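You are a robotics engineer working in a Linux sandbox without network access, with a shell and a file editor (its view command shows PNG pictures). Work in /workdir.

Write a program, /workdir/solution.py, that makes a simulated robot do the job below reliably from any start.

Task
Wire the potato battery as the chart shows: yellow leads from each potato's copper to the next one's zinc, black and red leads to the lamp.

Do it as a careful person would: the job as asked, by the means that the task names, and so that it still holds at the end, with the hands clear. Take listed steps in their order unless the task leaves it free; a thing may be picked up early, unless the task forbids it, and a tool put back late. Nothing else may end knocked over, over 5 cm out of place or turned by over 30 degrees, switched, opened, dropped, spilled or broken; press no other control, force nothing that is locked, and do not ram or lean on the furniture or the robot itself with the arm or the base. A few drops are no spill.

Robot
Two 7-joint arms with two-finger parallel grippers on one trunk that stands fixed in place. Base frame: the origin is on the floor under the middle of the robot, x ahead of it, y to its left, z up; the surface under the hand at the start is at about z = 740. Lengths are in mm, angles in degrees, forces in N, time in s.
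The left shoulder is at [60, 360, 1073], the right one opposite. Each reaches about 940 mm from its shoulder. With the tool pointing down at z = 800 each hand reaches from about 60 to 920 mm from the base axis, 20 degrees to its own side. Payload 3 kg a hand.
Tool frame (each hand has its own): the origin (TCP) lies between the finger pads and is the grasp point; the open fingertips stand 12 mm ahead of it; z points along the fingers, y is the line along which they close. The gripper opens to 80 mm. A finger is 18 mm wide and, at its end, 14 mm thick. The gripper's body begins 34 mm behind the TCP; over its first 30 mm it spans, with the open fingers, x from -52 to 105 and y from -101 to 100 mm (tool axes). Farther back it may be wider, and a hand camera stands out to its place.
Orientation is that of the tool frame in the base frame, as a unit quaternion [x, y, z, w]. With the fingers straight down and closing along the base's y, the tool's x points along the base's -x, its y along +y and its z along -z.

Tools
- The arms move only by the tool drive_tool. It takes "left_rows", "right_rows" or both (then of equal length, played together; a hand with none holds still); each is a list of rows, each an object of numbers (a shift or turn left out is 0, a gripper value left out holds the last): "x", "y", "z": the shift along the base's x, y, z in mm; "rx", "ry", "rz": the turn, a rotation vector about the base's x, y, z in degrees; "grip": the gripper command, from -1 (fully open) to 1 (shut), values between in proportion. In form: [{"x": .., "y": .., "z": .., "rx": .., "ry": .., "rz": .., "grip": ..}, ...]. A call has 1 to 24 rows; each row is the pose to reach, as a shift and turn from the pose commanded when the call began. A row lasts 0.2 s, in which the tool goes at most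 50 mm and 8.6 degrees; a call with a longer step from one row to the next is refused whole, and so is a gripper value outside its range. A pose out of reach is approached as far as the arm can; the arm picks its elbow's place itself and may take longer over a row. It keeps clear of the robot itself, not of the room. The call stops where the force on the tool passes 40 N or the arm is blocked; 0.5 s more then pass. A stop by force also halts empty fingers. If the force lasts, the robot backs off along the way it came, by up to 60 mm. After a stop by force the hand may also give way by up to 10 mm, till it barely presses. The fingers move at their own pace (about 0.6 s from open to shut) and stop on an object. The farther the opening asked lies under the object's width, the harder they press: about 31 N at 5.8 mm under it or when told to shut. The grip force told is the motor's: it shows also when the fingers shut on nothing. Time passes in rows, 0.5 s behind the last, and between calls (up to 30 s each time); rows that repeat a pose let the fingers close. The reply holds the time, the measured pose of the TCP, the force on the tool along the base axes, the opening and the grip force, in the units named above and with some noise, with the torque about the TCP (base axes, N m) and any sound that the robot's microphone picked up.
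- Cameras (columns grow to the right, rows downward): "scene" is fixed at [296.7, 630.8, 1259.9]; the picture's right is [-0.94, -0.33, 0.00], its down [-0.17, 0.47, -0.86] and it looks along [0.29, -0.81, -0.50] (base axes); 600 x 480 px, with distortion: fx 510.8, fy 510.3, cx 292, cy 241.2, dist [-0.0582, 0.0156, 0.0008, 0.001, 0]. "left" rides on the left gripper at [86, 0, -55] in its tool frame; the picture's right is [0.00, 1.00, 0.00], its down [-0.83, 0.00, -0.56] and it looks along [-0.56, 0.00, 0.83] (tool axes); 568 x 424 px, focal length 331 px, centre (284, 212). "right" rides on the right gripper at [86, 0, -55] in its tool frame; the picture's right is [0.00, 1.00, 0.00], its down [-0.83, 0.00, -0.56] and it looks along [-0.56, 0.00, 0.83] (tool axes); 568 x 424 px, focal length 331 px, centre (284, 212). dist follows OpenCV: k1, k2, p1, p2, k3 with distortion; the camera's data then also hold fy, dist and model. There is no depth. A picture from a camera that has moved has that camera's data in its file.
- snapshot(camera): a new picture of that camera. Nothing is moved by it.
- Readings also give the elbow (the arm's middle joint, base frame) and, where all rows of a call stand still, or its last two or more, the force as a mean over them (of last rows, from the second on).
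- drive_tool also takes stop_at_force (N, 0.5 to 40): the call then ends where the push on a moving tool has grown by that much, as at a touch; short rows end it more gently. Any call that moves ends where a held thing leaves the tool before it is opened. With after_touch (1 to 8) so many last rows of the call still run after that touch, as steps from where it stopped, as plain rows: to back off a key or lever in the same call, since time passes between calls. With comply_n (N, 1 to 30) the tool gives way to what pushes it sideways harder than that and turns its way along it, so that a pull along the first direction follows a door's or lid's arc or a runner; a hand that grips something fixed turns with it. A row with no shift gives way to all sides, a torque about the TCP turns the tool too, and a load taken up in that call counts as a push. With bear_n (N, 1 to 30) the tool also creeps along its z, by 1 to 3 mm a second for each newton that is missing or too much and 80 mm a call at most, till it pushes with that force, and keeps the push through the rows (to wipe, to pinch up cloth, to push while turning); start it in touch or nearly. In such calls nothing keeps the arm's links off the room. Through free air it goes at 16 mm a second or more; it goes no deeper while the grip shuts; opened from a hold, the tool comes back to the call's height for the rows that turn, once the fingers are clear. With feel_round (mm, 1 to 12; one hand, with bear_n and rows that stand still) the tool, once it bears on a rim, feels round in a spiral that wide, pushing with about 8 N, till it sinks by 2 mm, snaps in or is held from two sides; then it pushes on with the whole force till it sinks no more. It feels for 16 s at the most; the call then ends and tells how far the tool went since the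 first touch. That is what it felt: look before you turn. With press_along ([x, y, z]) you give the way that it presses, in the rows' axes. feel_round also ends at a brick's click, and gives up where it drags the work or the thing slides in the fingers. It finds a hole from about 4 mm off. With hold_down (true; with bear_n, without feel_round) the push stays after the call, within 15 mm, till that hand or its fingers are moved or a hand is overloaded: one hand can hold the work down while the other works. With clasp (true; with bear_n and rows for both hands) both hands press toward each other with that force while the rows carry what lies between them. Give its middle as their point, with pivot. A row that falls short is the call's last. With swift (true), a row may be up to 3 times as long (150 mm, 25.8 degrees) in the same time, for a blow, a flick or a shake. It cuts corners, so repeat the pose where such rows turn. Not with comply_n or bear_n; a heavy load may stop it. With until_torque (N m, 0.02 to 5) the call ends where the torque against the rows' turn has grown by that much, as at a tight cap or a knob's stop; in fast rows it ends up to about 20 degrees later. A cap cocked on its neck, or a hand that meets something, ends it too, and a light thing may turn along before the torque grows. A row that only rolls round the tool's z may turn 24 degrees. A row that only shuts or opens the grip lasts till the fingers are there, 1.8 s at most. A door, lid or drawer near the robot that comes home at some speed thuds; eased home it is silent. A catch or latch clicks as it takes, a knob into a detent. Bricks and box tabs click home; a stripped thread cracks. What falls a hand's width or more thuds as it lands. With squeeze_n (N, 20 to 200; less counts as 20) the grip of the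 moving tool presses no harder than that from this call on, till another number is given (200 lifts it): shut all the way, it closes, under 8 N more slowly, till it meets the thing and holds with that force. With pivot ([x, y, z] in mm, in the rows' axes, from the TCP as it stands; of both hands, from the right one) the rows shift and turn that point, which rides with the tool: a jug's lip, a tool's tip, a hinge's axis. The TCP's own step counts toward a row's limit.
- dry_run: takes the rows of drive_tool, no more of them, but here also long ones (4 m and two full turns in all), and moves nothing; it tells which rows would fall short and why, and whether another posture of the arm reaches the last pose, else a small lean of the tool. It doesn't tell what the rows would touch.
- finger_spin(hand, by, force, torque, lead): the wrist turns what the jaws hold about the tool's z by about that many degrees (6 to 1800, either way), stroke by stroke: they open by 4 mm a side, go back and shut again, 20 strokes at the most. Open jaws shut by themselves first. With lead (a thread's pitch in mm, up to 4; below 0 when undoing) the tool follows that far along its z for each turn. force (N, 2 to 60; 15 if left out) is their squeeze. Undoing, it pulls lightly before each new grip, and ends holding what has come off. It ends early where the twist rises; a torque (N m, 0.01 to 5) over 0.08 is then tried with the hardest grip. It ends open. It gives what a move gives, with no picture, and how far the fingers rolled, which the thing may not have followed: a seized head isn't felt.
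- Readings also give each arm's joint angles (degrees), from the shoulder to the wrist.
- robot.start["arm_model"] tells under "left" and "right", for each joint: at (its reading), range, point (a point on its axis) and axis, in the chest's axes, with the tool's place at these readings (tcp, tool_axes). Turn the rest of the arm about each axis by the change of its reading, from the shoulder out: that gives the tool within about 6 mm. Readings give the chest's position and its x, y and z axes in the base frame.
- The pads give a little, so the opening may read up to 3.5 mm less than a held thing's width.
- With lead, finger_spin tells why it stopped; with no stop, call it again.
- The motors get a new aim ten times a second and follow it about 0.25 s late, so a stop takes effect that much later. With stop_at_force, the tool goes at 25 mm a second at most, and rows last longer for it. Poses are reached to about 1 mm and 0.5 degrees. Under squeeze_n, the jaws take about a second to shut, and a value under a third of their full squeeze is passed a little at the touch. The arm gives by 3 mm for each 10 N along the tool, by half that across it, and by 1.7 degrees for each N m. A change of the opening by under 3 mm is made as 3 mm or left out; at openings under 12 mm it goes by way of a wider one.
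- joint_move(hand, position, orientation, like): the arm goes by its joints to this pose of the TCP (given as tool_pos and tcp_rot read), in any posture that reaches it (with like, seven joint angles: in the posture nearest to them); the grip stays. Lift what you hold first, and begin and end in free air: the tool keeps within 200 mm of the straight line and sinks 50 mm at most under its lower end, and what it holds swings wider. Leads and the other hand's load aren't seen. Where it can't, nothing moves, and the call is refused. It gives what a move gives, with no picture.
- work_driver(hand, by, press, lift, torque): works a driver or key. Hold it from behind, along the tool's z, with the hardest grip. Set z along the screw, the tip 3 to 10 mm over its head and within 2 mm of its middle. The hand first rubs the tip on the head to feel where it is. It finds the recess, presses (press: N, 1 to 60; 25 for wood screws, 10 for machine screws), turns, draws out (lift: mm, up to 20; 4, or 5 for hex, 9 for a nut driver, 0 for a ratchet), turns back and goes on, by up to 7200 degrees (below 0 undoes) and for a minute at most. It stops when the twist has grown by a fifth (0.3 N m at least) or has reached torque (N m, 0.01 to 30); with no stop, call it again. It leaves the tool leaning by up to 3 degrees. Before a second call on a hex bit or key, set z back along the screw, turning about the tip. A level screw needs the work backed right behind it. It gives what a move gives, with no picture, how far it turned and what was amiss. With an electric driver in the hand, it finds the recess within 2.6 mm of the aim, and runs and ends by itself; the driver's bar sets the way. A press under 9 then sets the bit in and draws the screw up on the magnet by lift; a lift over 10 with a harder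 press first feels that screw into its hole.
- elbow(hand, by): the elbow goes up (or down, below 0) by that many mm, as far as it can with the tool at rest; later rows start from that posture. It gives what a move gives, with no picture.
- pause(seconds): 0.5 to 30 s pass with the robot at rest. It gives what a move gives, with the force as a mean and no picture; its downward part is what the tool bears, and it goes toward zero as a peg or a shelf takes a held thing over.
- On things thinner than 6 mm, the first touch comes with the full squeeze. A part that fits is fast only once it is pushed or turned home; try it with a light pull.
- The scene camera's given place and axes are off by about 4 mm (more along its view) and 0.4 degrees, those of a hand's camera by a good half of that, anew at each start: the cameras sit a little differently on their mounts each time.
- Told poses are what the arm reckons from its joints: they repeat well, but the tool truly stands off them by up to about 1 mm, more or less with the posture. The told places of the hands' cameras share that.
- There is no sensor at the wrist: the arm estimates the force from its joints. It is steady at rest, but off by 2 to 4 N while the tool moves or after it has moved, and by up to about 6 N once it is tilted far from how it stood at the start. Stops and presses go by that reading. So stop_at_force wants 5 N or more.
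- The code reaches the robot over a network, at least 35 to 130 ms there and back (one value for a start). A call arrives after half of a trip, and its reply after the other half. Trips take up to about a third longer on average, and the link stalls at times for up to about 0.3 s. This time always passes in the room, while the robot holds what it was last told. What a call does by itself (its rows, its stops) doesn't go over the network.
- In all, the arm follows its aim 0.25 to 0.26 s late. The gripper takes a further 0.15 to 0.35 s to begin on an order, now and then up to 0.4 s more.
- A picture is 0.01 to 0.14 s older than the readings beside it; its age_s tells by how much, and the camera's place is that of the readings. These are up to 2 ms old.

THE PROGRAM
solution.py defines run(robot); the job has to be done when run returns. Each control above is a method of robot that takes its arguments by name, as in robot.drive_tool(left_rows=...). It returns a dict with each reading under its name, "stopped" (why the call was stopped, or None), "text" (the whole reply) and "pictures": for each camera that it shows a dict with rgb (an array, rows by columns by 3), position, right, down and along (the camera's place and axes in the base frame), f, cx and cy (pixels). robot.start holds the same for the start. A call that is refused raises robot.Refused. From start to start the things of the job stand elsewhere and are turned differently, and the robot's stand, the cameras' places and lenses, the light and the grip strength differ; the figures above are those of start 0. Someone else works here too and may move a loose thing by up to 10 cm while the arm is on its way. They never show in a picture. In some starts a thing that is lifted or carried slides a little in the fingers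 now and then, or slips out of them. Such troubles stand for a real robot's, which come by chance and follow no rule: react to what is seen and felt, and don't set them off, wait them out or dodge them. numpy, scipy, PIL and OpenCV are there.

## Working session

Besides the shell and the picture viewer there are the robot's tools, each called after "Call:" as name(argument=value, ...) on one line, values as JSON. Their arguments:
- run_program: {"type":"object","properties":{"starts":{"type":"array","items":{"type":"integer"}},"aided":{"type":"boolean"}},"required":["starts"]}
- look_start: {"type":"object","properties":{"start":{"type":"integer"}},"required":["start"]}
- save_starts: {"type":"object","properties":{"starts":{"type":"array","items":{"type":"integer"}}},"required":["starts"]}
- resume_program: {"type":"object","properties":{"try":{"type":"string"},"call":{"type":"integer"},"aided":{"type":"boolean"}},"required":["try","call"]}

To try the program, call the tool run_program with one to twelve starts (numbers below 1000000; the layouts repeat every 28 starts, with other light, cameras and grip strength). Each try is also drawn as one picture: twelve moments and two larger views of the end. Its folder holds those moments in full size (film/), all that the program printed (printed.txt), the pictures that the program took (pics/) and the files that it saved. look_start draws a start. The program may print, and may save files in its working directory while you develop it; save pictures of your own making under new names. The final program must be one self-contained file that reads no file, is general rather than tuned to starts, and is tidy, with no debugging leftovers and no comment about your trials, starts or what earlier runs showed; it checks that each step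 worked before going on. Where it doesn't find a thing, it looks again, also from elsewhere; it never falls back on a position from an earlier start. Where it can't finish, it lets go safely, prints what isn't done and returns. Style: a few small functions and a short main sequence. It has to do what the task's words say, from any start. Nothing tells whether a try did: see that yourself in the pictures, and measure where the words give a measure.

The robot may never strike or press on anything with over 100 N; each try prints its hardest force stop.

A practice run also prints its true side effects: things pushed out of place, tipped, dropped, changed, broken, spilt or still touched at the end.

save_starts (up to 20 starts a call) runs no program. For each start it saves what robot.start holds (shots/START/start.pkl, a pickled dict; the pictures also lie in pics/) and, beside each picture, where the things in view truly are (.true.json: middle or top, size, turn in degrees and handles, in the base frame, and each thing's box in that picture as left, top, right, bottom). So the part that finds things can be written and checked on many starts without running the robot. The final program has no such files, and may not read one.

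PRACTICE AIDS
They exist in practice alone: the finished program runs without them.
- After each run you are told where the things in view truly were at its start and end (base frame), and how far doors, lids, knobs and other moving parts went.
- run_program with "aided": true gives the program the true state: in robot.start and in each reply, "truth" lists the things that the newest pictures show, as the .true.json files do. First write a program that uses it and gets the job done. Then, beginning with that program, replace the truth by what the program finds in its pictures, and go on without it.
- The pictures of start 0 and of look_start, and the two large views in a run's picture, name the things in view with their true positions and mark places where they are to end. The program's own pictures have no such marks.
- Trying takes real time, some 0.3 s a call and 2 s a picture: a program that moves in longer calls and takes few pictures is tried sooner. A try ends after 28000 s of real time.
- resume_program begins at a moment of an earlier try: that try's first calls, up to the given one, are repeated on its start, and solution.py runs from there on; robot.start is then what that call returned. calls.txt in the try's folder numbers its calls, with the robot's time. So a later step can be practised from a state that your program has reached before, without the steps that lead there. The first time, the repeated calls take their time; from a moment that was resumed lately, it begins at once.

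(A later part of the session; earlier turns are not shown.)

```bash
cd /workdir && cat src/60_layout.py src/70_grasp.py
```

```text
# ---------------------------------------------------------------- what lies on the table

def survey(rig, middle):
    """Overlapping pictures of the whole table, taken by both hands."""
    pictures = []
    for row, (x, lean) in enumerate(((-200, 20), (-110, 15), (-20, 28))):
        for column in range(4)[::(-1) ** row]:
            goals = {}
            for hand, first in (("left", 455), ("right", 25)):
                eye = middle + [x, first - 135 * min(column, 3 - (hand == "left")) - 45 * (row % 2), 275]
                goals[hand] = rig.within_reach(hand, viewpoint(eye, eye + turn(Y, -lean) @ -Z, -X))
            rig.move(goals)
            pictures += [rig.look(hand) for hand in HANDS if column < 3 or hand == "right"]
    return pictures


def directions(points):
    """Each cord point's direction, and whether the cord runs evenly on both sides of it."""
    along, even = np.zeros((len(points), 3)), np.zeros(len(points), bool)
    for i, group in enumerate(cKDTree(points).query_ball_point(points, 11.0)):
        middle = points[group].mean(0)
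        spread, axes = np.linalg.eigh((points[group] - middle).T @ (points[group] - middle))
        along[i] = axes[:, 2]
        even[i] = spread[2] > 0.88 * (spread.sum() + 1) and np.linalg.norm(points[i] - middle) < 2.5
    return along, even


def lies_under(points):
    """For each cord point, whether its smooth run of cord passes under another run."""
    along, even = directions(points)
    pairs = cKDTree(points).query_pairs(26, output_type="ndarray")
    gaps = np.diff(points[pairs], axis=1)
    aside = np.linalg.norm(np.cross(gaps, along[pairs]), axis=2).max(1)
    pairs = pairs[even[pairs].all(1) & (aside < 1.5 + 0.25 * np.linalg.norm(gaps[:, 0], axis=1))]
    run = csgraph.connected_components(sparse.coo_matrix((np.ones(len(pairs)), pairs.T), (len(points),) * 2))[1]
    middles, owner = points[pairs].mean(1), run[pairs[:, 0]]
    overlapping = cKDTree(middles[:, :2]).query_ball_point(middles[:, :2], 2.5)
    covered = [np.any((middles[group, 2] > middles[i, 2] + 3) & (owner[group] != owner[i])) for i, group in enumerate(overlapping)]
    return np.bincount(owner, covered, len(points))[run] > 2


def cord_ends(points):
    """The places where traced cords end, each with its outward direction."""
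    ends = []
    for point, group in zip(points, cKDTree(points).query_ball_point(points, 14.0)):
        outward = point - points[group].mean(0)
        last = np.linalg.norm(outward) > 4 and ((points[group] - point) @ unit(outward)).max() < 0.8
        if last and all(np.linalg.norm(point - end) > 8 for end, _ in ends):
            ends.append((point, unit(outward)))
    return ends


class Layout:
    """The cords and loose plugs that a survey shows; seated are the holes that have a plug in them."""

    def __init__(self, pictures, scenery, seated):
        self.pictures, self.scenery, self.seated, self.plugs = pictures, scenery, np.reshape(seated, (-1, 3)), []
        self.cords = {colour: trace_cords(pictures, scenery, colour) for colour in COLOURS}
        self.find_racked()
        for kind in ("copper", "red", "black"):
            self.find_lying(kind)
        bodies = cKDTree(np.reshape([plug.at(np.arange(-10.0, 32, 3)) for plug in self.plugs], (-1, 3)))
        self.cords = {colour: points[bodies.query(points)[0] > RADIUS] for colour, points in self.cords.items()}

    def views(self, point):
        return sorted((p for p in self.pictures if self.scenery.shows(p, point)), key=lambda p: np.linalg.norm(p.eye - point))[:6]

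    def is_new(self, point):
        known = [plug.middle for plug in self.plugs] + [*(self.seated + 8 * Z), *(self.seated + 20 * Z)]
        return all(np.linalg.norm(point - other) > 11 for other in known) and len(self.views(point)) > 1

    def standing(self, hole, kind):
        """The upright plug in or over a hole that fits the pictures best."""
        middles = hole + box_points((-1.5, 0, 1.5), (-1.5, 0, 1.5), BODY / 2 + np.arange(-2.0, 16))
        scores = likeness(self.views(hole + BODY * Z) or self.pictures, kind, middles, np.tile(-Z, (len(middles), 1)), 1.2)
        return Plug(kind, middles[scores.argmax()], -Z, scores.max())

    def is_empty(self, hole, kind):
        """Whether the pictures show the bare hole, or nothing like a plug in it."""
        sightings = sum(find_hole(p, hole, 2.5) is not None for p in self.pictures if self.scenery.shows(p, hole + 2 * Z))
        return sightings > 3 or self.standing(hole, kind).score < 0.4

    def find_racked(self):
        for hole in self.scenery.rack_holes:
            plug = max((self.standing(hole, kind) for kind in ("copper", "red", "black", "zinc")), key=lambda plug: plug.score)
            if plug.score > 0.6:
                self.plugs.append(self.with_cord(plug, [-1]))

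    def find_lying(self, kind, steepest=0.8):
        maps = [blob_map(picture, kind, 330) for picture in self.pictures]
        peaks = [np.argwhere((image >= cv2.dilate(image, np.ones((11, 11)))) & (image > 0.55))[:, ::-1] for image in maps]
        points, scores = sweep(self.pictures, maps, peaks, self.scenery, np.arange(5.0, 75, 2), 0)
        tried = []
        for point in points[np.argsort(-scores)][:np.sum(scores > 0.45)]:
            if len(tried) < 16 and all(np.linalg.norm(point - other) > 8 for other in tried) and self.is_new(point):
                tried.append(point)
                plug = fit_plug(self.views(point), kind, point, np.zeros(3), 2.0, 1.0)
                if plug.score > (0.87 if kind == "black" else 0.8) and abs(plug.axis[2]) < steepest and self.is_new(plug.middle):
                    self.plugs.append(self.with_cord(plug, (-1, 1)))

    def find_zinc(self, colour, wanted, steepest=0.8):
        """Grey plugs look much like the table, so they are sought only at those ends of the cords where one is wanted."""
        fits = [fit_at_end(self.views(end), "zinc", end, outward) for end, outward in cord_ends(self.cords[colour])
                if wanted(end) and self.is_new(end + 21 * outward)]
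        for plug in sorted(fits, key=lambda plug: -plug.score):
            if plug.score > 0.65 and abs(plug.axis[2]) < steepest and self.is_new(plug.middle):
                round_it = plug.at(np.linspace(-11, 11, 6))[:, None] + np.outer((-8, -4, 4, 8), unit(np.cross(plug.axis, Z)))
                plug.score -= 0.5 * np.mean([p.lookup(cord_map(p, "yellow"), round_it).max(1) for p in self.views(plug.middle)])
                if plug.score > 0.67:
                    self.plugs.append(self.with_cord(plug, (-1, 1), [colour]))

    def with_cord(self, plug, ends, colours=None):
        """The plug, turned so that its cord is behind it, with the cord's colour noted."""
        def evidence(colour, end):
            stub = np.mean([p.lookup(cv2.dilate(cord_map(p, colour), np.ones((3, 3))), plug.at(end * np.array([22.0, 25.0, 28.0])))
                            for p in self.views(plug.middle)])
            beyond = np.sum(np.linalg.norm(self.cords[colour] - plug.at(end * 45.0), axis=1) < 14)
            return stub * (0.4 + 0.6 * min(beyond / 4, 1))

        colours = colours or (["yellow", LAMP_LEAD[plug.kind]] if plug.kind in LAMP_LEAD else [plug.kind])
        plug.colour, end = max(itertools.product(colours, ends), key=lambda option: evidence(*option))
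        if len(colours) > 1 and evidence(plug.colour, end) < 0.1:
            plug.colour = None
        plug.axis = -end * plug.axis
        return plug

    def busyness(self, points):
        """How much the pictures vary round each point; bare surfaces are even."""
        seen = np.array([np.where(self.scenery.shows(p, points), p.lookup(edge_map(p), points), np.inf) for p in self.pictures])
        return np.minimum(np.sort(seen, 0)[1], 1.0)


@kept
def edge_map(picture):
    smooth = cv2.GaussianBlur(picture.log, (0, 0), 1.0)
    return cv2.morphologyEx(smooth, cv2.MORPH_GRADIENT, np.ones((5, 5))).max(2)


# ---------------------------------------------------------------- choosing a grasp

HOUSING = np.r_[box_points((-19, 0, 19), np.linspace(-97, 97, 17), [-34]), box_points((-24, 24), (-100, 0, 100), [-100]),
                box_points((-50, -36), (-16, 0, 16), (-50, -85)), box_points((70, 86, 103), (-13, 0, 13), [-44]),
                box_points((35, 52), [0], [-65]), box_points((-44, 44), (-30, 30), (-110, -200))]


def finger_points(opening):
    half = np.r_[box_points((-9, 0, 9), opening / 2 + np.array([0, 7, 14]), [12]), box_points((-9, 9), [opening / 2 + 14], [-8]),
                 box_points((-9, 9), [opening / 2 + 21], [-17]), box_points((-9, 9), [opening / 2 + 27], [-27])]
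    return np.r_[half, half * [1, -1, 1], box_points((-9, 9), [0], [12])]


class Grasp:
    """A way to take a lead: by a plug, or else by its cord at the target point."""

    def __init__(self, target, plug, position, R, opening, cost):
        self.target, self.plug, self.position, self.R, self.opening, self.cost = target, plug, position, R, opening, cost
        self.ready = False


class GraspFinder:
    """Tries hand poses round the plugs and cords of a layout against the scenery."""
    TILTS = [(turn(Y, pitch) @ turn(X, lean), 0.4 * abs(pitch) + 0.7 * abs(lean))
             for pitch in (0, -4, 4, -10, 10, -20, 20) for lean in (0, -4, 4, -10, 10, -20, 20)]
    # Where the target lies between the pads (aside, ahead), and what that costs.
    HOLDS = {"standing": [(0, 7, 0)], "cord": [(0, 6, 0), (0, 8.5, 1.5), (0, 10.6, 3)], "across": [(0, 3, 0), (0, 6.3, 1.5), (0, 8, 3)],
             "lengthwise": [(aside, 8.5, 4 * abs(aside)) for aside in (0, -4, 4, -8, 8, -12, 12)]}

    def __init__(self, layout):
        self.layout, self.scenery, self.seated, self.loose = layout, layout.scenery, layout.seated, layout.plugs
        wired = list(self.seated + (BODY + 22) * Z)
        heights = self.scenery.with_posts(wired + [plug.middle + 8 * Z for plug in self.loose if plug.axis[2] < -0.8])
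        self.tight, self.wide = (cv2.dilate(heights, cv2.getStructuringElement(cv2.MORPH_ELLIPSE, (size, size))) for size in (3, 7))
        self.bare = cv2.dilate(self.scenery.with_posts(wired), np.ones((2, 2)))

    def poses(self, target, along, plug, skews=(0, -25, 25, -45, 45)):
        """The best free pose for each way of turning the hand round a target."""
        standing = abs(along[2]) > 0.8
        heading = np.degrees(np.arctan2(along[1], along[0]))
        for skew, side in itertools.product(range(-75, 91, 15) if standing else skews, (0, 180)):
            off = 0 if standing else np.radians(abs(skew))
            opening = min(18 * abs(np.tan(off)) + (13 if plug else 3) / abs(np.cos(off)) + (8 if plug else 10), 66)
            holds = self.HOLDS["standing" if standing else "cord" if not plug else "across" if off < 1 else "lengthwise"]
            options = list(itertools.product(self.TILTS[:1] if standing else self.TILTS, holds))
            Rs = frame(-Z, turn(Z, heading + skew + side) @ X) @ np.array([M for (M, _), _ in options])
            places = target - np.einsum("nij,nj->ni", Rs, [(aside, 0, depth) for _, (aside, depth, _) in options])
            fingers = self.clearance(places, Rs, finger_points(opening), self.bare if standing else self.tight)
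            housing, margin = (self.clearance(places, Rs, HOUSING, heights) for heights in (self.tight, self.wide))
            costs = [tilt[1] + hold[2] for tilt, hold in options] + 2 * np.clip(6 - margin, 0, 5) + 50 * (margin < 1) + 35 * off + 40 * (off > 1)
            costs = np.where((fingers > -0.4) & (housing > 1), costs, np.inf)
            best = costs.argmin()
            if np.isfinite(costs[best]):
                yield Grasp(target, plug, places[best], Rs[best], opening, costs[best])

    def clearance(self, places, Rs, points, heights):
        points = places[:, None] + points @ Rs.transpose(0, 2, 1)
        return (points[..., 2] - self.scenery.height(points, heights)).min(1)

    def resting(self, point, radius):
        """The point, set onto the surface where it is nearly on it."""
        floor = self.scenery.height(point) + radius
        return np.r_[point[:2], floor if point[2] < floor + 1.5 else point[2]]

    def plug_grasps(self, colour):
        """Grasps across the plugs' bodies; where there is little room for that, also from tip to sleeve."""
        for plug in (plug for plug in self.loose if plug.colour == colour):
            grasps = list(self.poses(self.resting(plug.middle, RADIUS), plug.axis, plug))
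            if all(grasp.cost > 70 for grasp in grasps) and abs(plug.axis[2]) < 0.4:
                grasps += self.poses(self.resting(plug.at((TIP - SLEEVE) / 2), RADIUS), plug.axis, plug, (-60, 60, -70, 70, -80, 80, 90))
            for grasp in grasps:
                grasp.cost += (plug.kind == "zinc") * (30 + 2000 * max(0.78 - plug.score, 0)) - 150 * (plug.axis[2] < -0.8)
                yield grasp

    def free_end_grasps(self, plug):
        """Grasps on or next to one plug; best are those at its shoulder with its tip towards the camera."""
        for along in (10, 7, 0):
            for grasp in self.poses(self.resting(plug.at(along), RADIUS), plug.axis, plug):
                grasp.ready = along > 0 and grasp.R[:, 0] @ plug.axis > 0.8
                grasp.cost += 10 - along + 150 * (not grasp.ready) + 100 * (grasp.R[:, 0] @ plug.axis < -0.5)
                yield grasp
        points = self.layout.cords[plug.colour]
        to_end = cord_distance(points, [plug.at(-24)], 4.5)
        for i, grasp in self.pinches(points, to_end < 110):
            grasp.cost += 200 + 2 * max(to_end[i] - 45, 0) + 60 * (grasp.R[:, 0] @ (plug.at(-20) - grasp.target) < 0)
            yield grasp

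    def tether_grasps(self, colour, anchor, before):
        """Grasps on the cord that leaves the anchor, as far out as it can be followed; what lay there before is not part of it."""
        points = self.layout.cords[colour]
        points = points[cKDTree(before).query(points)[0] > 2.5] if colour == "yellow" else points
        to_anchor = cord_distance(points, [anchor + (BODY + SLEEVE + 6) * Z], 9.0)
        for i, grasp in self.pinches(points, np.isfinite(to_anchor) & (to_anchor > 60)):
            grasp.cost += abs(CORD - 50 - to_anchor[i])
            yield grasp

    def pinches(self, points, allowed):
        """Grasps at even stretches of the allowed cord points, each with its point's number."""
        along, even = directions(points)
        usable = np.flatnonzero(even & (np.abs(along[:, 2]) < 0.7) & allowed)
        for i in usable[np.unique(points[usable] // 8, axis=0, return_index=True)[1]]:
            target = self.resting(points[i], 1.5)
            for grasp in list(self.poses(target, along[i], None)) or self.poses(target, along[i], None, (-60, 60, -69, 69)):
                grasp.cost += 10 * (target[2] < self.scenery.height(target) + 3)
                yield i, grasp

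    def maybe_wired(self, points, before):
        """Which cord points a wired lead could reach, and that did not lie there before the wiring began."""
        in_reach = cKDTree(self.seated + (BODY + SLEEVE) * Z).query(points, 2)[0].sum(1) < CORD
        moved = cKDTree(before).query(points)[0] > 4
        return in_reach & np.array([moved[group].mean() > 0.3 for group in cKDTree(points).query_ball_point(points, 15.0)], bool)

    def cord_grasps(self, colour, before):
        """Grasps on the cords, best near a lead's end; short pieces and what may be wired already are in doubt."""
        points = self.layout.cords[colour]
        to_end = cord_distance(points, [plug.at(-24) for plug in self.loose if plug.colour == colour])
        to_wired = cord_distance(points, self.seated + (BODY + SLEEVE + 6) * Z)
        doubt = 150 * (piece_sizes(points) < 20) + self.maybe_wired(points, before) * np.where(to_end < 70, 100, 500) * (colour == "yellow")
        for i, grasp in self.pinches(points, to_wired > np.minimum(2 * to_end, 200)):
            from_end = min(to_end[i], abs(CORD - to_end[i])) if np.isfinite(to_end[i]) else 90
            grasp.cost += 30 + 0.7 * max(from_end - 50, 0) + doubt[i]
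            yield grasp

    def crowding(self, grasp):
        """What else would come between or under the fingers."""
        def count(points, reach):
            x, y, z = np.abs((points - grasp.position) @ grasp.R - [0, 0, -20]).T
            return np.sum((x < 11) & (y < grasp.opening / 2 + reach) & (z < 34))

        cords = np.concatenate(list(self.layout.cords.values()))
        own = np.linalg.norm(cords - grasp.target, axis=1) < (8 if grasp.plug else 0)
        if not grasp.plug:
            own = cord_distance(cords, [grasp.target], 4.5) < 20
        plugs = np.reshape([plug.at(np.arange(-18.0, 31, 4)) for plug in self.loose if plug is not grasp.plug], (-1, 3))
        soles = grasp.position + box_points((-6, 0, 6), np.outer((-1, 1), grasp.opening / 2 + np.array([4, 11])).ravel(), [10]) @ grasp.R.T
        busy = np.clip(self.layout.busyness(soles) / 0.2 - 1, 0, 1).mean()
        return 70 * (count(cords[~own], 0) > 1) + 25 * (count(cords[~own], 14) > 1) + 300 * (count(plugs, 19) > 0) + 50 * busy

    def urgency(self, targets, colour):
        """Leads near the potatoes get harder to take as the plugs go in, so they come first; above all those behind the board."""
        points = self.layout.cords[colour]
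        x, y, _ = self.scenery.board.local(points).T
        behind = points[cord_distance(points, points[(x > 100) & (x < 160) & (np.abs(y - 20) < 170)]) < 150]
        x, y, _ = self.scenery.board.local(targets).T
        near = np.select([(np.abs(y) > 235) | (x > 190), x > 60, x > -110], [0, 70, 50], 15)
        return near + 170 * (cKDTree(behind).query(targets)[0] < 35)

    def burden(self, grasps, colour):
        """A lead under another one drags that along, and near the table's front edge may throw it off."""
        points = np.concatenate([self.layout.cords[shade] for shade in COLOURS if shade in (colour, "yellow", "red")])
        on_cord = np.reshape([grasp.plug.at(-30) if grasp.plug else grasp.target for grasp in grasps], (-1, 3))
        under = cKDTree(points[lies_under(points)]).query(on_cord)[0] < [15 if grasp.plug else 5 for grasp in grasps]
        return under * np.where(self.scenery.board.local(on_cord)[:, 0] < -110, 80, 30)

    def ranked(self, found, colour, failures):
        """The grasps, best first; places where one failed come late."""
        targets = np.reshape([grasp.target for grasp in found], (-1, 3))
        for grasp, urgency in zip(found, self.urgency(targets, colour) - self.burden(found, colour)):
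            grasp.cost += sum(cost * (np.linalg.norm(grasp.target - place) < reach) for place, reach, cost in failures) - urgency
        found = sorted(found, key=lambda grasp: grasp.cost)[:400]
        for grasp in found:
            grasp.cost += self.crowding(grasp)
        return sorted(found, key=lambda grasp: grasp.cost)


def cord_distance(points, ends, reach=7.0):
    """Each point's distance along the cords from the nearest of the ends."""
    gaps, nearest = cKDTree(points).query(np.reshape(ends, (-1, 3)))
    if not np.any(gaps < 14):
        return np.full(len(points), np.inf)
    return csgraph.dijkstra(links(points, reach), indices=nearest[gaps < 14], min_only=True)
```

```bash
cd /workdir && cat src/10_base.py src/20_motion.py
```

```text
"""Wire the potato battery.

Each lead is lifted off the table, its plugs are passed from hand to hand until one
hand holds them along their axis, and they are pushed into their holes under sight.
Lengths are in mm; poses are (position, rotation matrix) in the base frame.
"""
import functools
import itertools

import cv2
import numpy as np
from scipy import ndimage, optimize, sparse, stats
from scipy.sparse import csgraph
from scipy.spatial import cKDTree
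from scipy.spatial.transform import Rotation

X, Y, Z = np.eye(3)
HANDS = ("left", "right")
SIDE = {"left": 1, "right": -1}
OTHER = {"left": "right", "right": "left"}
CAMERA_AT, CAMERA_PITCH = np.array([86.0, 0.0, -55.0]), 34.0
PADS = np.array([[0.0, -45.0, 2.0], [0.0, 45.0, 2.0]])
WRIST, EASY_REACH, PLAIN_POSTURE = 207.0, 765.0, [-30, -30, 0, 150, 0, 60, -30]

TABLE, POTATO_TOP, RACK_TOP = 740.0, 47.5, 27.5
POTATOES = [(x, y) for x in (-45, 45) for y in (98, 0, -98)]
HOLES = {"1Zn": (-45, 118, 0), "1Cu": (-45, 78, 0), "2Zn": (-45, 20, 0), "2Cu": (-45, -20, 0),
         "3Zn": (-45, -78, 0), "3Cu": (-45, -118, 0), "4Zn": (45, -118, 0), "4Cu": (45, -78, 0),
         "5Zn": (45, -20, 0), "5Cu": (45, 20, 0), "6Zn": (45, 78, 0), "6Cu": (45, 118, 0),
         "black socket": (-45, 187.2, 4), "red socket": (45, 187.2, 4)}
LEADS = [("yellow", {"copper": f"{n}Cu", "zinc": f"{n + 1}Zn"}) for n in range(1, 6)]
LEADS += [("black", {"zinc": "1Zn", "black": "black socket"}), ("red", {"copper": "6Cu", "red": "red socket"})]
USUAL_TINT = np.array([0.04, 0.0, 0.11])
COLOURS = ("yellow", "black", "red")
LAMP_LEAD = {"zinc": "black", "copper": "red"}
BODY, RADIUS, TIP, SLEEVE, CORD = 26.0, 6.5, 18.0, 7.0, 290.0
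REACH, GRIP_APART, V_PITCH, PATIENCE = BODY / 2 + TIP, 22.5, 50.0, 24


class Setback(Exception):
    """A step did not work out; the lead in work is begun anew."""


class LostFromSight(Setback):
    """A plug is not where it was seen a moment ago."""


# ---------------------------------------------------------------- geometry

def unit(v):
    v = np.asarray(v, float)
    return v / (np.linalg.norm(v, axis=-1, keepdims=True) + 1e-12)


def turn(axis, degrees):
    return Rotation.from_rotvec(unit(axis) * np.radians(degrees)).as_matrix()


def rotvec(R):
    return np.degrees(Rotation.from_matrix(R).as_rotvec())


def angle(a, b):
    return np.degrees(np.arccos(np.clip(unit(a) @ unit(b), -1, 1)))


def level_with(a, b):
    """The smallest turn that takes one direction to another."""
    return turn(np.cross(a, b) + 1e-9 * X, angle(a, b))


def frame(z, x):
    """Tool axes with the fingers along z and the camera's side towards x."""
    z = unit(z)
    x = unit(x - z * (x @ z))
    return np.column_stack([x, np.cross(z, x), z])


def viewpoint(eye, target, up):
    """The tool pose that puts the hand's camera at eye, looking at target."""
    R = frame(target - eye, up) @ turn(Y, CAMERA_PITCH)
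    return eye - R @ CAMERA_AT, R


def grid(xs, ys, z):
    return np.stack(np.broadcast_arrays(xs[:, None], ys[None, :], float(z)), -1)


def box_points(xs, ys, zs):
    return np.array(list(itertools.product(xs, ys, zs)), float)


def sample(image, uv, nearest=False):
    """The image's values at the pixels uv (any shape); zero outside."""
    flat = np.asarray(uv, np.float32).reshape(-1, 2)
    count = len(flat)
    flat = np.resize(flat, (count // 1024 + 1, 1024, 2))
    out = cv2.remap(image, flat, None, cv2.INTER_NEAREST if nearest else cv2.INTER_LINEAR)
    return out.reshape((-1,) + image.shape[2:])[:count].reshape(uv.shape[:-1] + image.shape[2:])


@functools.lru_cache(maxsize=8)
def beside_fingers(shape, opening):
    """One where a hand's camera sees past its own fingers."""
    down, across = np.indices(shape) - np.array(shape)[:, None, None] / 2
    return np.float32((down < 80) | (np.abs(across) < 1.55 * opening - 6))


def kept(make):
    """Keeps a map with values from 0 to 1 with its picture, in bytes."""
    @functools.wraps(make)
    def get(picture, *arguments):
        if (make, arguments) not in picture.maps:
            picture.maps[make, arguments] = np.uint8(np.clip(make(picture, *arguments), 0, 1) * 255)
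        return picture.maps[make, arguments] * np.float32(1 / 255)

    return get


@functools.lru_cache(maxsize=7)
def logarithm(picture, tint):
    """A picture's colours on a logarithmic scale, without the camera's cast."""
    return cv2.LUT(picture.rgb, np.float32(np.log(np.arange(256.0) + 10)[:, None, None] - tint))


class Picture:
    """A picture of a hand's camera, placed by the hand's pose and the camera's calibration."""

    def __init__(self, data, hand, pose, opening, correction, tint):
        self.hand, self.pose, self.tint, self.rgb, self.maps = hand, pose, tint, data["rgb"], {}
        self.f, self.centre = data["f"], np.array([data["cx"], data["cy"]]) - 0.5
        self.told = np.column_stack([data["right"], data["down"], data["along"]])
        self.clear = beside_fingers(self.rgb.shape[:2], round(opening))
        self.correct(correction)

    def correct(self, correction):
        self.eye = self.pose[0] + self.pose[1] @ CAMERA_AT + self.told @ correction[:3]
        self.axes = self.told @ Rotation.from_rotvec(np.radians(correction[3:])).as_matrix()

    @property
    def log(self):
        return logarithm(self, tuple(self.tint))

    @property
    def light(self):
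        return cv2.transform(self.log, np.full((1, 3), 1 / 3))

    @property
    def warm(self):
        """Red over green; grey has none of it."""
        return self.log[..., 0] - self.log[..., 1]

    @property
    def yellow(self):
        """Green over blue; grey has none of it."""
        return self.log[..., 1] - self.log[..., 2]

    def project(self, points):
        local = (points - self.eye) @ self.axes
        return self.f * local[..., :2] / np.maximum(local[..., 2:], 1.0) + self.centre

    def ray(self, uv):
        xy = (np.asarray(uv, float) - self.centre) / self.f
        return unit(np.concatenate([xy, np.ones_like(xy[..., :1])], -1) @ self.axes.T)

    def on_level(self, uv, z):
        ray = self.ray(uv)
        return self.eye + ray * ((z - self.eye[2]) / ray[..., 2])[..., None]

    def lookup(self, image, points):
        return sample(image, self.project(points))


def share(pictures, test, points):
    """For each point, the share of the pictures that show it in which it passes a colour test."""
    seen = sum(p.lookup(p.clear, points) for p in pictures)
    return sum(p.lookup(p.clear * test(p), points) for p in pictures) / np.maximum(seen, 1)


# ---------------------------------------------------------------- the arms

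class Arm:
    """One arm's kinematics, to tell ahead whether its joints allow a way."""

    def __init__(self, start, hand):
        model, chest = start["arm_model"][hand], np.array(start["chest axes"]).T
        origin = np.array(start["chest position"])
        self.zero, self.range = np.radians(model["at"]), np.radians(model["range"])
        self.points, self.axes = model["point"] @ chest.T + origin, model["axis"] @ chest.T
        self.tcp, self.tool = chest @ model["tcp"] + origin, chest @ np.array(model["tool_axes"]).T

    def forward(self, joints):
        R, shift, points, axes = np.eye(3), np.zeros(3), [], []
        turns = Rotation.from_rotvec(self.axes * (joints - self.zero)[:, None]).as_matrix()
        for point, axis, M in zip(self.points, self.axes, turns):
            points.append(R @ point + shift)
            axes.append(R @ axis)
            shift, R = shift + R @ (point - M @ point), R @ M
        return R @ self.tcp + shift, R @ self.tool, np.array(points), np.array(axes)

    def follow(self, joints, poses):
        """The joints at the end of a way, and the least room (degrees) that they have on its second half."""
        low, high = self.range.T
        room = []
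        for position, R in poses:
            for _ in range(4):
                at, tool, points, axes = self.forward(joints)
                error = np.r_[(position - at) / 300, np.radians(rotvec(R @ tool.T))]
                J = np.r_[np.cross(axes, at - points).T / 300, axes.T]
                inverse = J.T @ np.linalg.inv(J @ J.T + 1e-3 * np.eye(6))
                strain = (2 * joints - low - high) / (high - low)
                step = inverse @ error - (np.eye(7) - inverse @ J) @ (0.1 * strain ** 5)
                joints = np.clip(joints + step * min(1, 0.4 / np.abs(step).max()), low, high)
            spare = np.minimum(joints - low - np.radians([0, 0, 0, 20, 0, 0, 0]), high - joints)
            room.append(np.degrees(spare.min()) - 300 * np.linalg.norm(error))
        return joints, min(room[len(room) // 2:])

    def plan(self, joints, start, goal):
        """The better of the two ways round for the wrist: (way, joints at its end, room)."""
        swing = unit(np.cross(start[1][:, 2], goal[1][:, 2]) + 1e-9 * X), angle(start[1][:, 2], goal[1][:, 2])
        roll = rotvec((turn(*swing) @ start[1]).T @ goal[1])[2]
        options = []
        for twist in (roll, roll - 360 * np.sign(roll)):
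            way = Way(start, goal[0] - start[0], swing, twist)
            count = 2 + int(max(way.length / 100, way.turned / 20))
            options.append((way, *self.follow(joints, [way.at(t) for t in np.linspace(0, 1, count + 1)[1:]])))
            if options[-1][2] > 8 or abs(roll) < 25:
                break
        return max(options, key=lambda option: option[2])


class Way:
    """A straight move, along which the tool swings its axis over and rolls about it."""

    def __init__(self, start, shift, swing, twist):
        self.start, self.shift, self.swing, self.twist = start, shift, swing, twist
        self.length, self.turned = np.linalg.norm(shift), np.hypot(swing[1], twist)

    def at(self, t):
        return self.start[0] + t * self.shift, turn(self.swing[0], t * self.swing[1]) @ self.start[1] @ turn(Z, t * self.twist)


class Rig:
    """The robot, with its last readings and its cameras' calibration."""

    def __init__(self, robot):
        self.robot, self.state = robot, robot.start
        self.arms = {hand: Arm(robot.start, hand) for hand in HANDS}
        self.correction = {hand: np.zeros(6) for hand in HANDS}
        self.tint = {hand: USUAL_TINT for hand in HANDS}
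        self.aim = {hand: self.pose(hand) for hand in HANDS}
        self.shut, self.snaps = dict.fromkeys(HANDS, False), 0

    def pose(self, hand):
        return np.array(self.state[hand + "_tool_pos"]), Rotation.from_quat(self.state[hand + "_tcp_rot"]).as_matrix()

    def joints(self, hand):
        return np.radians(self.state[hand + "_joint angles"])

    def width(self, hand):
        return self.state[hand + "_grip_width"]

    def force(self, hand):
        return np.array(self.state[hand + "_contact_force"])

    def stretch(self, hand, pose):
        """How far a pose puts the wrist from the shoulder."""
        return np.linalg.norm(pose[0] - WRIST * pose[1][:, 2] - self.arms[hand].points[1])

    def within_reach(self, hand, pose):
        """The pose, drawn level towards the shoulder as far as the arm needs."""
        inward = unit((self.arms[hand].points[1] - pose[0]) * [1, 1, 0])
        return pose[0] + inward * 1.15 * max(self.stretch(hand, pose) - EASY_REACH, 0), pose[1]

    def plan(self, hand, goal):
        return self.arms[hand].plan(self.joints(hand), self.aim[hand], goal)

    def hear(self, reply, moved=()):
        """Keeps a reply. After a stop, the next rows count from where the hands stand."""
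        self.state = reply
        self.snaps += "snap" in reply["text"]
        log_reply(self)  # dev
        if reply["stopped"] or "out of reach" in reply["text"]:
            for hand in HANDS:
                if hand in moved or np.linalg.norm(self.pose(hand)[0] - self.aim[hand][0]) > 2.5:
                    self.aim[hand] = self.pose(hand)
        return reply["stopped"]

    def rows(self, poses):
        def row(hand, position, R):
            step = np.r_[position - self.aim[hand][0], rotvec(R @ self.aim[hand][1].T)]
            return dict(zip(("x", "y", "z", "rx", "ry", "rz"), step.tolist()))

        return {hand + "_rows": [row(hand, *pose) for pose in path] for hand, path in poses.items()}

    def drive(self, poses, **options):
        """One call through the listed poses of each hand; tells why it stopped, if it did."""
        reply = self.robot.drive_tool(**self.rows(poses), **options)
        self.aim.update({hand: path[-1] for hand, path in poses.items()})
        return self.hear(reply, poses)

    def move(self, goals, step=45.0, again=True):
        """Takes the hands to their goals together, starting and ending gently; an arm that falls short raises its elbow and goes on."""
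        ways = {hand: self.plan(hand, goal)[0] for hand, goal in goals.items()}
        rows = max(max(way.length / step, way.turned / 7.5) for way in ways.values())
        count = int(rows + (1.9 if rows > 1 else 1))
        pace = np.ones(count)
        pace[[0, -1]] = 0.55
        times = np.cumsum(pace) / pace.sum()
        for part in np.array_split(times, (count - 1) // 22 + 1):
            stopped = self.drive({hand: [way.at(t) for t in part] for hand, way in ways.items()})
            short = [hand for hand, way in ways.items() if self.missed(hand, way.at(part[-1]))]
            if stopped or (short and not again):
                raise Setback(f"a move fell short ({stopped or 'out of reach'})")
            if short:
                self.hear(self.robot.elbow(hand=short[0], by=300), short)
                return self.move(goals, step, again=False)

    def unwind(self, hand, pose):
        """Goes to a pose by the joints, into the arm's plain posture with the elbow on top."""
        self.hear(self.robot.joint_move(hand=hand, position=pose[0].tolist(), like=PLAIN_POSTURE,
                                        orientation=Rotation.from_matrix(pose[1]).as_quat().tolist()))
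        self.aim[hand] = self.pose(hand)

    def can_go(self, hand, stations):
        """Whether the joints have room on the way through the stations, and the robot finds it in reach."""
        joints, pose, path = self.joints(hand), self.aim[hand], []
        for goal in stations:
            way, joints, room = self.arms[hand].plan(joints, pose, goal)
            pose, path = goal, path + [way.at(t) for t in (1 / 3, 2 / 3, 1)]
            if room < 4:
                return False
        return "fall short" not in self.robot.dry_run(**self.rows({hand: path}))["text"]

    def missed(self, hand, goal):
        position, R = self.pose(hand)
        return np.linalg.norm(position - goal[0]) > 6 or np.linalg.norm(rotvec(R @ goal[1].T)) > 4

    def shift(self, hand, by, step=45.0):
        position, R = self.aim[hand]
        self.move({hand: (position + by, R)}, step)

    def grip(self, hand, width):
        self.shut[hand] = width == 0
        if self.hear(self.robot.drive_tool(**{hand + "_rows": [{"grip": max(1 - width / 40, -1)}]}), [hand]):
            raise Setback("the fingers met something")
        return self.width(hand)

    def has_plug(self, hand):
        return 9.5 < self.width(hand) < 14.5

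    def wait(self, seconds):
        self.hear(self.robot.pause(seconds=seconds))

    def look(self, hand):
        data = self.robot.snapshot(camera=hand)["pictures"][hand]
        return Picture(data, hand, self.pose(hand), self.width(hand), self.correction[hand], self.tint[hand])
```

```bash
cd /workdir && cat src/75_take.py src/80_pass.py
```

```text
# ---------------------------------------------------------------- getting ready

def rest(hand):
    return np.array([360.0, 530 * SIDE[hand], 1070]), frame(-Z, -X)


def find_board(rig):
    """The middle of the potatoes, looked for from one place after another."""
    for shift in ([0, 0, 0], [100, 0, 30], [0, 150, 30], [0, -150, 30], [-80, 0, 30]):
        eyes = {"left": np.array([430.0, 100, 1160]) + shift, "right": np.array([430.0, -260, 1160]) + shift}
        rig.move({hand: viewpoint(eye, eye + [110, -40 * SIDE[hand], -420], -X) for hand, eye in eyes.items()})
        middle = rough_board([rig.look(hand) for hand in HANDS])
        if middle is not None:
            return middle
    raise Setback("the board was not seen")


def circle_board(rig, hand, middle):
    """Pictures of the potatoes from several sides, for the camera's calibration."""
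    side, pictures = SIDE[hand], []
    rig.move({OTHER[hand]: rest(OTHER[hand])})
    for bearing, radius in ((120, 60), (75, 170), (30, 30), (140, 40), (215, 150)):
        outward, target = turn(Z, side * bearing) @ X, middle + 30 * side * Y
        rig.move({hand: rig.within_reach(hand, viewpoint(target + radius * outward + 230 * Z, target + 20 * outward, outward))})
        pictures.append(rig.look(hand))
    return pictures


def get_ready(rig, aside):
    """Calibrates the cameras and maps what stands on the table; the views are set aside by some way."""
    middle = find_board(rig)
    overview = survey(rig, middle + aside * Y)
    pictures = overview + [picture for hand in HANDS for picture in circle_board(rig, hand, middle + aside * Y)]
    board, rig.correction = calibrate(pictures, middle)
    rig.tint = {hand: tint_of([p for p in pictures if p.hand == hand], board) for hand in HANDS}
    for picture in pictures:
        picture.tint = rig.tint[picture.hand]
    return Scenery(board, overview)


# ---------------------------------------------------------------- taking a lead up

def way_to(rig, scenery, hand, position, R):
    """The stations on the way from rest to a pose over the table: the hand turns well clear of chart and wall."""
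    above = np.r_[position[:2], scenery.table + 320]
    clear = above - X * max(scenery.board.local(above)[0] - 70, 0)
    return [rig.within_reach(hand, (clear, R)), rig.within_reach(hand, (above, R)), (position + 70 * Z, R), (position, R)]


def choose_grasp(rig, scenery, grasps, handicap):
    """The best grasp that one of the arms can make."""
    options = [(grasp.cost + handicap[hand] + max(stretch - 740, 0), grasp, hand)
               for grasp in grasps for hand in HANDS if (stretch := rig.stretch(hand, (grasp.position, grasp.R))) < 790]
    for _, grasp, hand in sorted(options, key=lambda option: option[0])[:80]:
        if rig.can_go(hand, way_to(rig, scenery, hand, grasp.position, grasp.R)):
            return grasp, hand
    raise Setback("no way was found to take hold of a lead")


def creep(rig, hand, goal, step, limit):
    """Goes straight to a point in short steps; tells whether it got there without meeting a force."""
    position, R = rig.aim[hand]
    count = int(np.linalg.norm(goal - position) / step) + 1
    for part in np.array_split(np.linspace(position, goal, count + 1)[1:], (count - 1) // 24 + 1):
        if rig.drive({hand: [(point, R) for point in part]}, stop_at_force=limit):
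            return False
    return True


def still_there(picture, grasp, colour):
    """Whether a close picture shows the plug or the cord where the survey had it."""
    image = plug_map(picture, grasp.plug.kind) if grasp.plug else cord_map(picture, colour)
    points = grasp.plug.at(np.array([-8.0, 0, 8])) if grasp.plug else grasp.target
    return picture.lookup(cv2.dilate(image, np.ones((11, 11))), points).mean() > 0.3


def close_on(rig, scenery, hand, grasp, colour):
    """Brings a hand down on a lead and closes it."""
    rig.grip(hand, grasp.opening)
    for station in way_to(rig, scenery, hand, grasp.position, grasp.R)[:-1]:
        rig.move({hand: station})
    if not still_there(rig.look(hand), grasp, colour):
        raise Setback("the lead is no longer where it was seen")
    reached = creep(rig, hand, grasp.position + 8 * Z, 20, 8)
    if not (reached and any(creep(rig, hand, grasp.position + rise * Z, 1.0, 18) for rise in (0 if grasp.plug else -0.7, 2.5))):
        rep(rig, hand, 'down %s' % (rig.pose(hand)[0] - grasp.position))  # dev
        raise Setback("the hand met something above the lead")
    try:
        width = rig.grip(hand, 0)
        note(rig, 'closed', width, rig.force(hand))  # dev
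        if not (2 < width < max(grasp.opening - 10, 16) if grasp.plug else width < 5):
            raise Setback(f"the fingers missed their aim (they are {width} mm apart)")
    except Setback:
        rig.grip(hand, grasp.opening)
        raise


def lift(rig, scenery, hand):
    """Raises a lead gently, away from the table's edges; one that is caught somewhere is set down again."""
    position, R = rig.aim[hand]
    x, y, _ = scenery.board.local(position)
    inward = scenery.board.point([(max(x, -75), y, 150 - POTATO_TOP), (np.clip(x, -60, 110), max(y, -370), 400 - POTATO_TOP)])
    stations = [position + 60 * Z, *(rig.within_reach(hand, (point, R))[0] for point in inward[int(x > -75):])]
    for count, goal in enumerate(stations):
        if not creep(rig, hand, goal, 20, 7):
            rep(rig, hand, 'lift')  # dev
            rig.look(hand)  # dev
            for station in [*stations[:count][::-1], position + 25 * Z]:
                creep(rig, hand, station, 20, 10)
            release(rig, scenery, hand)
            raise Setback("the lead got caught or slipped as it was lifted")
        rig.look(hand)  # dev


def release(rig, scenery, hand):
    """Lets go and draws back; above the plugs the fingers open wide, so that no cord stays hanging on them."""
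    if rig.shut[hand] or rig.width(hand) < 10:
        rig.grip(hand, rig.width(hand) + 12)
    rig.shift(hand, max(scenery.table + 100 - rig.aim[hand][0][2], 5) * Z, 15)
    rig.grip(hand, 80)
    rig.shift(hand, 45 * Z, 20)


def emptiest(scenery, things, strips):
    """Of some strips across the table, the one with the fewest things in it."""
    y = scenery.board.local(things)[:, 1]
    return min(strips, key=lambda strip: np.exp(-((y - strip) / 35) ** 2).sum())


def park(rig, scenery, hand, things):
    """Lays the lead in a hand out straight at that hand's end of the table."""
    y, R = emptiest(scenery, things, np.arange(380, 441, 10) if hand == "left" else np.arange(-325, -386, -10)), rest(hand)[1]
    hold_up(rig, scenery, hand)
    for x, height in ((-100, 480), (-100, 310), (10, 150)):
        rig.move({hand: (scenery.board.point([x, y, height - POTATO_TOP]), R)}, 25)
    spot = rig.within_reach(hand, (scenery.board.point([130, y, 48 - POTATO_TOP]), R))[0]
    creep(rig, hand, spot, 20, 8)
    release(rig, scenery, hand)
    return spot


def lay_in_front(rig, scenery, hand, anchor, things):
    """Sets down the free end of a lead that is plugged in at the anchor in front of the board, as far as the cord lets it."""
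    near = np.clip(scenery.board.local(anchor)[1], -100, 130)
    y = emptiest(scenery, things[scenery.board.local(things)[:, 0] < -100], near + np.array([0, -25, 25, -50, 50]))
    position, R = rig.aim[hand]
    height = np.clip(position[2], scenery.table + 150, scenery.table + 190)
    rig.move({hand: (np.r_[position[:2], max(position[2], height)], R)}, 25)
    rig.move({hand: (np.r_[(position[:2] + anchor[:2]) / 2, height], rest(hand)[1])}, 25)
    for station in scenery.board.point([(-135, y, 140 - POTATO_TOP), (-145, y, 90 - POTATO_TOP), (-135, y, 22 - POTATO_TOP)]):
        if not creep(rig, hand, station, 20, 7):
            break
    spot = rig.aim[hand][0]
    release(rig, scenery, hand)
    return spot


# ---------------------------------------------------------------- passing a lead between the hands

def hang_point(scenery, hand):
    return np.array([np.clip(scenery.board.middle[0] + 40, 510, 580), 70 * SIDE[hand], scenery.table + 590])


def sideways(hand, pitch=0.0):
    """Tool axes that point at the other hand's side, pitched down, with the camera underneath."""
    return turn(X, SIDE[hand] * pitch) @ frame(-SIDE[hand] * Y, -Z)


def upright(hand, scenery):
    """Tool axes for plugging in: fingers down, the camera on the far side from the other hand."""
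    return scenery.board.R @ frame(-Z, SIDE[hand] * Y)


def hold_up(rig, scenery, hand):
    """Lets the lead in a hand hang free over the middle of the table."""
    position, R = rig.aim[hand][0], upright(hand, scenery)
    if position[2] < scenery.table + 480:
        rig.move({hand: rig.within_reach(hand, (np.r_[position[:2], scenery.table + 520], rig.aim[hand][1]))}, 30)
    rig.move({hand: (hang_point(scenery, hand), R)}, 30)


def look_across(rig, hand, target, back, spread):
    """Three pictures of what hangs at a target, from side by side."""
    pictures = []
    for aside in (0, -spread, spread):
        rig.move({hand: (target + back * SIDE[hand] * Y + aside * X, sideways(hand))})
        pictures.append(rig.look(hand))
    return pictures


def hangs_clear(plugs, cord, top):
    """Whether the lowest of the plugs hangs well below the rest, as the end of a single lead does."""
    lowest = top[2] - plugs[0].middle[2]
    second = max([top[2] - plug.middle[2] for plug in plugs[1:] if plug.score > 0.78], default=0)
    below = (cord[:, 2] < plugs[0].middle[2] - 30) & (np.linalg.norm((cord - plugs[0].middle)[:, :2], axis=1) < 50)
    return 140 < lowest < CORD + 75 and second < max(min(lowest - 20, CORD + 80 - lowest), 80) and below.sum() < 13


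def find_hanging(rig, hand, colour, kinds):
    """The lowest plug of the lead that hangs from the other hand; where none is seen, it may still be swinging."""
    top = rig.aim[OTHER[hand]][0]
    for below, back in ((290, 220), (230, 170), (300, 160)):
        pictures = look_across(rig, hand, top - below * Z, back, 70)
        cords = {shade: hanging_cord(pictures, shade, top) for shade in COLOURS}
        plugs = hanging_plugs(pictures, cords[colour], kinds)
        note(rig, 'hang', *[v for p in plugs for v in (p.kind, p.score, (p.middle - top).round(), round(angle(p.axis, -Z)))], [len(c) for c in cords.values()])  # dev
        if any(len(cord) > 40 for shade, cord in cords.items() if shade != colour):
            raise Setback("another lead hangs on this one")
        if plugs and hangs_clear(plugs, np.concatenate(list(cords.values())), top):
            return plugs[0]
        if plugs and plugs[0].score > 0.8 and top[2] - plugs[0].middle[2] > 230:
            break
        rig.wait(1 if plugs else 20)
    raise Setback("no plug was seen hanging clear")


def side_grip(hand, plug):
    """Tool axes for taking a hanging plug from the side."""
    ahead = -SIDE[hand] * Y
    return frame(ahead - plug.axis * (ahead @ plug.axis), plug.axis)


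def best_spin(rig, hand, plug):
    """How far the other hand should turn the hanging plug for an easy grasp, with a strip edge-on."""
    def cost(spin):
        turned = plug.in_room((np.zeros(3), turn(Z, spin)))
        R = side_grip(hand, turned)
        askew, rise, roll = np.degrees(np.arcsin([abs(turned.strip @ R[:, 1]), R[2, 2], abs(R[2, 1])]))
        awkward = max(askew - 25, 0) + max(rise - 15, 0) + max(-rise - 30, 0) + 0.5 * max(roll - 25, 0)
        return 0.3 * askew + awkward + 0.1 * abs(spin) + 10 * (spin != 0)

    holder = OTHER[hand]
    position, R = rig.aim[holder]
    spins = sorted(range(-180, 180, 5), key=cost)
    return next((spin for spin in spins if rig.plan(holder, (position, turn(Z, spin) @ R))[2] > 6), 0)


def look_closely(rig, hand, plug):
    pictures = look_across(rig, hand, plug.middle, 75, 45)
    rough = fit_plug(pictures, plug.kind, plug.middle, unit(plug.axis - 0.2 * Z), 4.0, 0.3)
    plug = sharpen(pictures, rough)
    if plug.kind == "copper":
        plug.strip = strip_direction(pictures, plug)
    note(rig, 'near', plug.kind, rough.score, plug.score, plug.axis, plug.strip, true_error(rig, plug))  # dev
    if rough.score < 0.6:
        raise LostFromSight("the hanging plug was lost from sight")
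    return plug


def present(rig, hand, plug):
    """Has the hanging plug turned to suit the hand; returns it as seen from close by."""
    holder = OTHER[hand]
    for tries_left in (3, 2, 1, 0):
        plug = look_closely(rig, hand, plug)
        spin = best_spin(rig, hand, plug)
        if not spin or not tries_left:
            return plug
        note(rig, 'spin', spin)  # dev
        top, R = rig.aim[holder]
        rig.move({hand: (plug.middle + 130 * SIDE[hand] * Y, sideways(hand))})
        for part, rise in ((0.5, 15), (1, 0)):
            M = turn(Z, part * spin)
            rig.move({holder: (plug.middle + M @ (top - plug.middle) + rise * Z, M @ R)})
        rig.wait(1.5)
        plug = Plug(plug.kind, plug.middle, M @ plug.axis)


def catch(rig, hand, colour, kinds):
    """Takes the lowest hanging plug from the side, at its shoulder; returns it in the tool's axes."""
    for _ in range(4):
        rig.grip(hand, 80)
        try:
            plug = present(rig, hand, find_hanging(rig, hand, colour, kinds))
        except LostFromSight:
            continue
        R, shoulder = side_grip(hand, plug), plug.at(BODY / 2 + 0.5)
        rig.move({hand: (shoulder - 60 * R[:, 2], R)})
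        rig.grip(hand, 32)
        rig.move({hand: (shoulder, R)}, 15)
        rig.grip(hand, 0)
        if rig.has_plug(hand):
            rig.look(hand)  # dev
            return plug.in_tool((shoulder, R))
        note(rig, 'recatch', rig.width(hand))  # dev
        rig.grip(hand, 40)
        rig.move({hand: (shoulder - 80 * R[:, 2], R)})
    raise Setback("the hanging plug could not be caught")


def swing_round(rig, scenery, hand, height, offset):
    """The hand that has caught a plug tips over and goes to a height, while the other comes round to an offset from it."""
    holder = OTHER[hand]
    position, above = rig.aim[hand][0], rig.aim[holder][0] - rig.aim[hand][0]
    spans = np.linalg.norm(above), np.linalg.norm(offset)
    halfway = unit(unit(above) + unit(offset)) * min(0.8 * spans[0], spans[1])
    for part, apart in ((0.25, (halfway + 0.8 * above) * 0.55), (0.55, halfway), (1, offset)):
        station = position + part * (scenery.table + height - position[2]) * Z
        rig.move({hand: (station, sideways(hand, V_PITCH * part)), holder: (station + apart, upright(holder, scenery))}, 30)
        if not rig.has_plug(hand):
            raise Setback("the plug slipped from the fingers")


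def take_over(rig, scenery, hand):
    """The other hand lowers its end of the lead, lets go and draws back."""
    holder = OTHER[hand]
    span = 0.78 * np.linalg.norm(rig.aim[holder][0] - rig.aim[hand][0])
    apart = np.clip(span, 135, 175)
    swing_round(rig, scenery, hand, 520, apart * SIDE[holder] * Y - np.sqrt(max(span ** 2 - apart ** 2, 0)) * Z)
    rig.grip(holder, 80)
    rig.shift(holder, (260 - apart) * SIDE[holder] * Y + 50 * Z)


def grip_behind(rig, giver, held):
    """The pose in which the other hand takes the giver's plug by its rear half, just clear of the giver's fingers."""
    edge = np.r_[box_points([-9], [0], np.arange(-27, 13)), box_points(np.arange(-9, 10), [0], [12])] - held.middle * [1, 0, 1]
    along = min(edge[np.abs(edge @ np.cross(held.axis, Y)) < 9.5] @ held.axis, default=np.inf) - 13.5
    if abs(along) > 18 or held.axis[0] < 0.6:
        raise Setback("the plug has slid too far in the fingers")
    plug = held.in_room(rig.pose(giver))
    return plug.at(along), frame(plug.axis, -rig.pose(giver)[1][:, 2])


def look_from_behind(rig, hand, held):
    """Brings a hand up to the plug that the other holds; returns the plug as it sits there now."""
    giver, pictures = OTHER[hand], []
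    goal, R = grip_behind(rig, giver, held)
    rig.move({hand: (goal - 150 * R[:, 2], R)})
    rig.grip(hand, 36)
    for aside in (-40, 40, 0):
        rig.move({hand: (goal - 60 * R[:, 2] + aside * R[:, 1], R)})
        pictures.append(rig.look(hand))
    if not rig.has_plug(giver):
        raise Setback("the plug slipped from the fingers")
    plug = held.in_room(rig.pose(giver))
    rough = max((fit_plug(pictures, plug.kind, plug.middle, plug.axis, *wide) for wide in ((2.0, 0.1), (5.0, 0.3))), key=lambda fit: fit.score)
    seen = sharpen(pictures, rough).in_tool(rig.pose(giver))
    seen.axis = seen.clamped().axis
    note(rig, 'behind', rough.score, seen.score, seen.middle, seen.axis[2], true_error(rig, seen.in_room(rig.pose(giver)), rig.pose(giver)[1]))  # dev
    return seen if rough.score > 0.5 else held


def measure_strip(rig, hand, held):
    """The direction of the held copper strip's width, from both hands' pictures."""
    giver, pictures = OTHER[hand], [rig.look(hand)]
    position, R = rig.aim[giver]
    for by in (0 * X, -45 * Y, 45 * Y, -45 * X):
        rig.move({giver: (position + R @ by, R)})
        pictures.append(rig.look(giver))
    return strip_direction(pictures, sharpen(pictures[1:], held.in_room(rig.pose(hand)))) @ rig.pose(hand)[1]


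def hand_over(rig, hand, held):
    """Takes the plug from the other hand, from behind and along its axis; returns it in the tool's axes."""
    giver = OTHER[hand]
    for _ in range(3):
        held = look_from_behind(rig, hand, held)
        goal, R = grip_behind(rig, giver, held)
        rig.move({hand: (goal - 48 * R[:, 2], R)})
        rig.move({hand: (goal, R)}, 10)
        rig.grip(hand, 0)
        if rig.has_plug(hand):
            taken = held.in_room(rig.pose(giver)).in_tool(rig.pose(hand)).clamped()
            rig.grip(giver, 36)
            rig.shift(giver, 20 * R[:, 2] - 70 * rig.aim[giver][1][:, 2], 20)
            if taken.kind == "copper":
                taken.strip = measure_strip(rig, hand, taken)
            rig.shift(giver, 190 * SIDE[giver] * Y)
            note(rig, 'taken', rig.width(hand), taken.middle, taken.axis[0], taken.strip)  # dev
            return taken
        note(rig, 'regrip', rig.width(hand))  # dev
        rig.look(hand)  # dev
        rig.grip(hand, 36)
        rig.move({hand: (goal - 150 * R[:, 2], R)}, 20)
    raise Setback("the plug could not be handed over")
```

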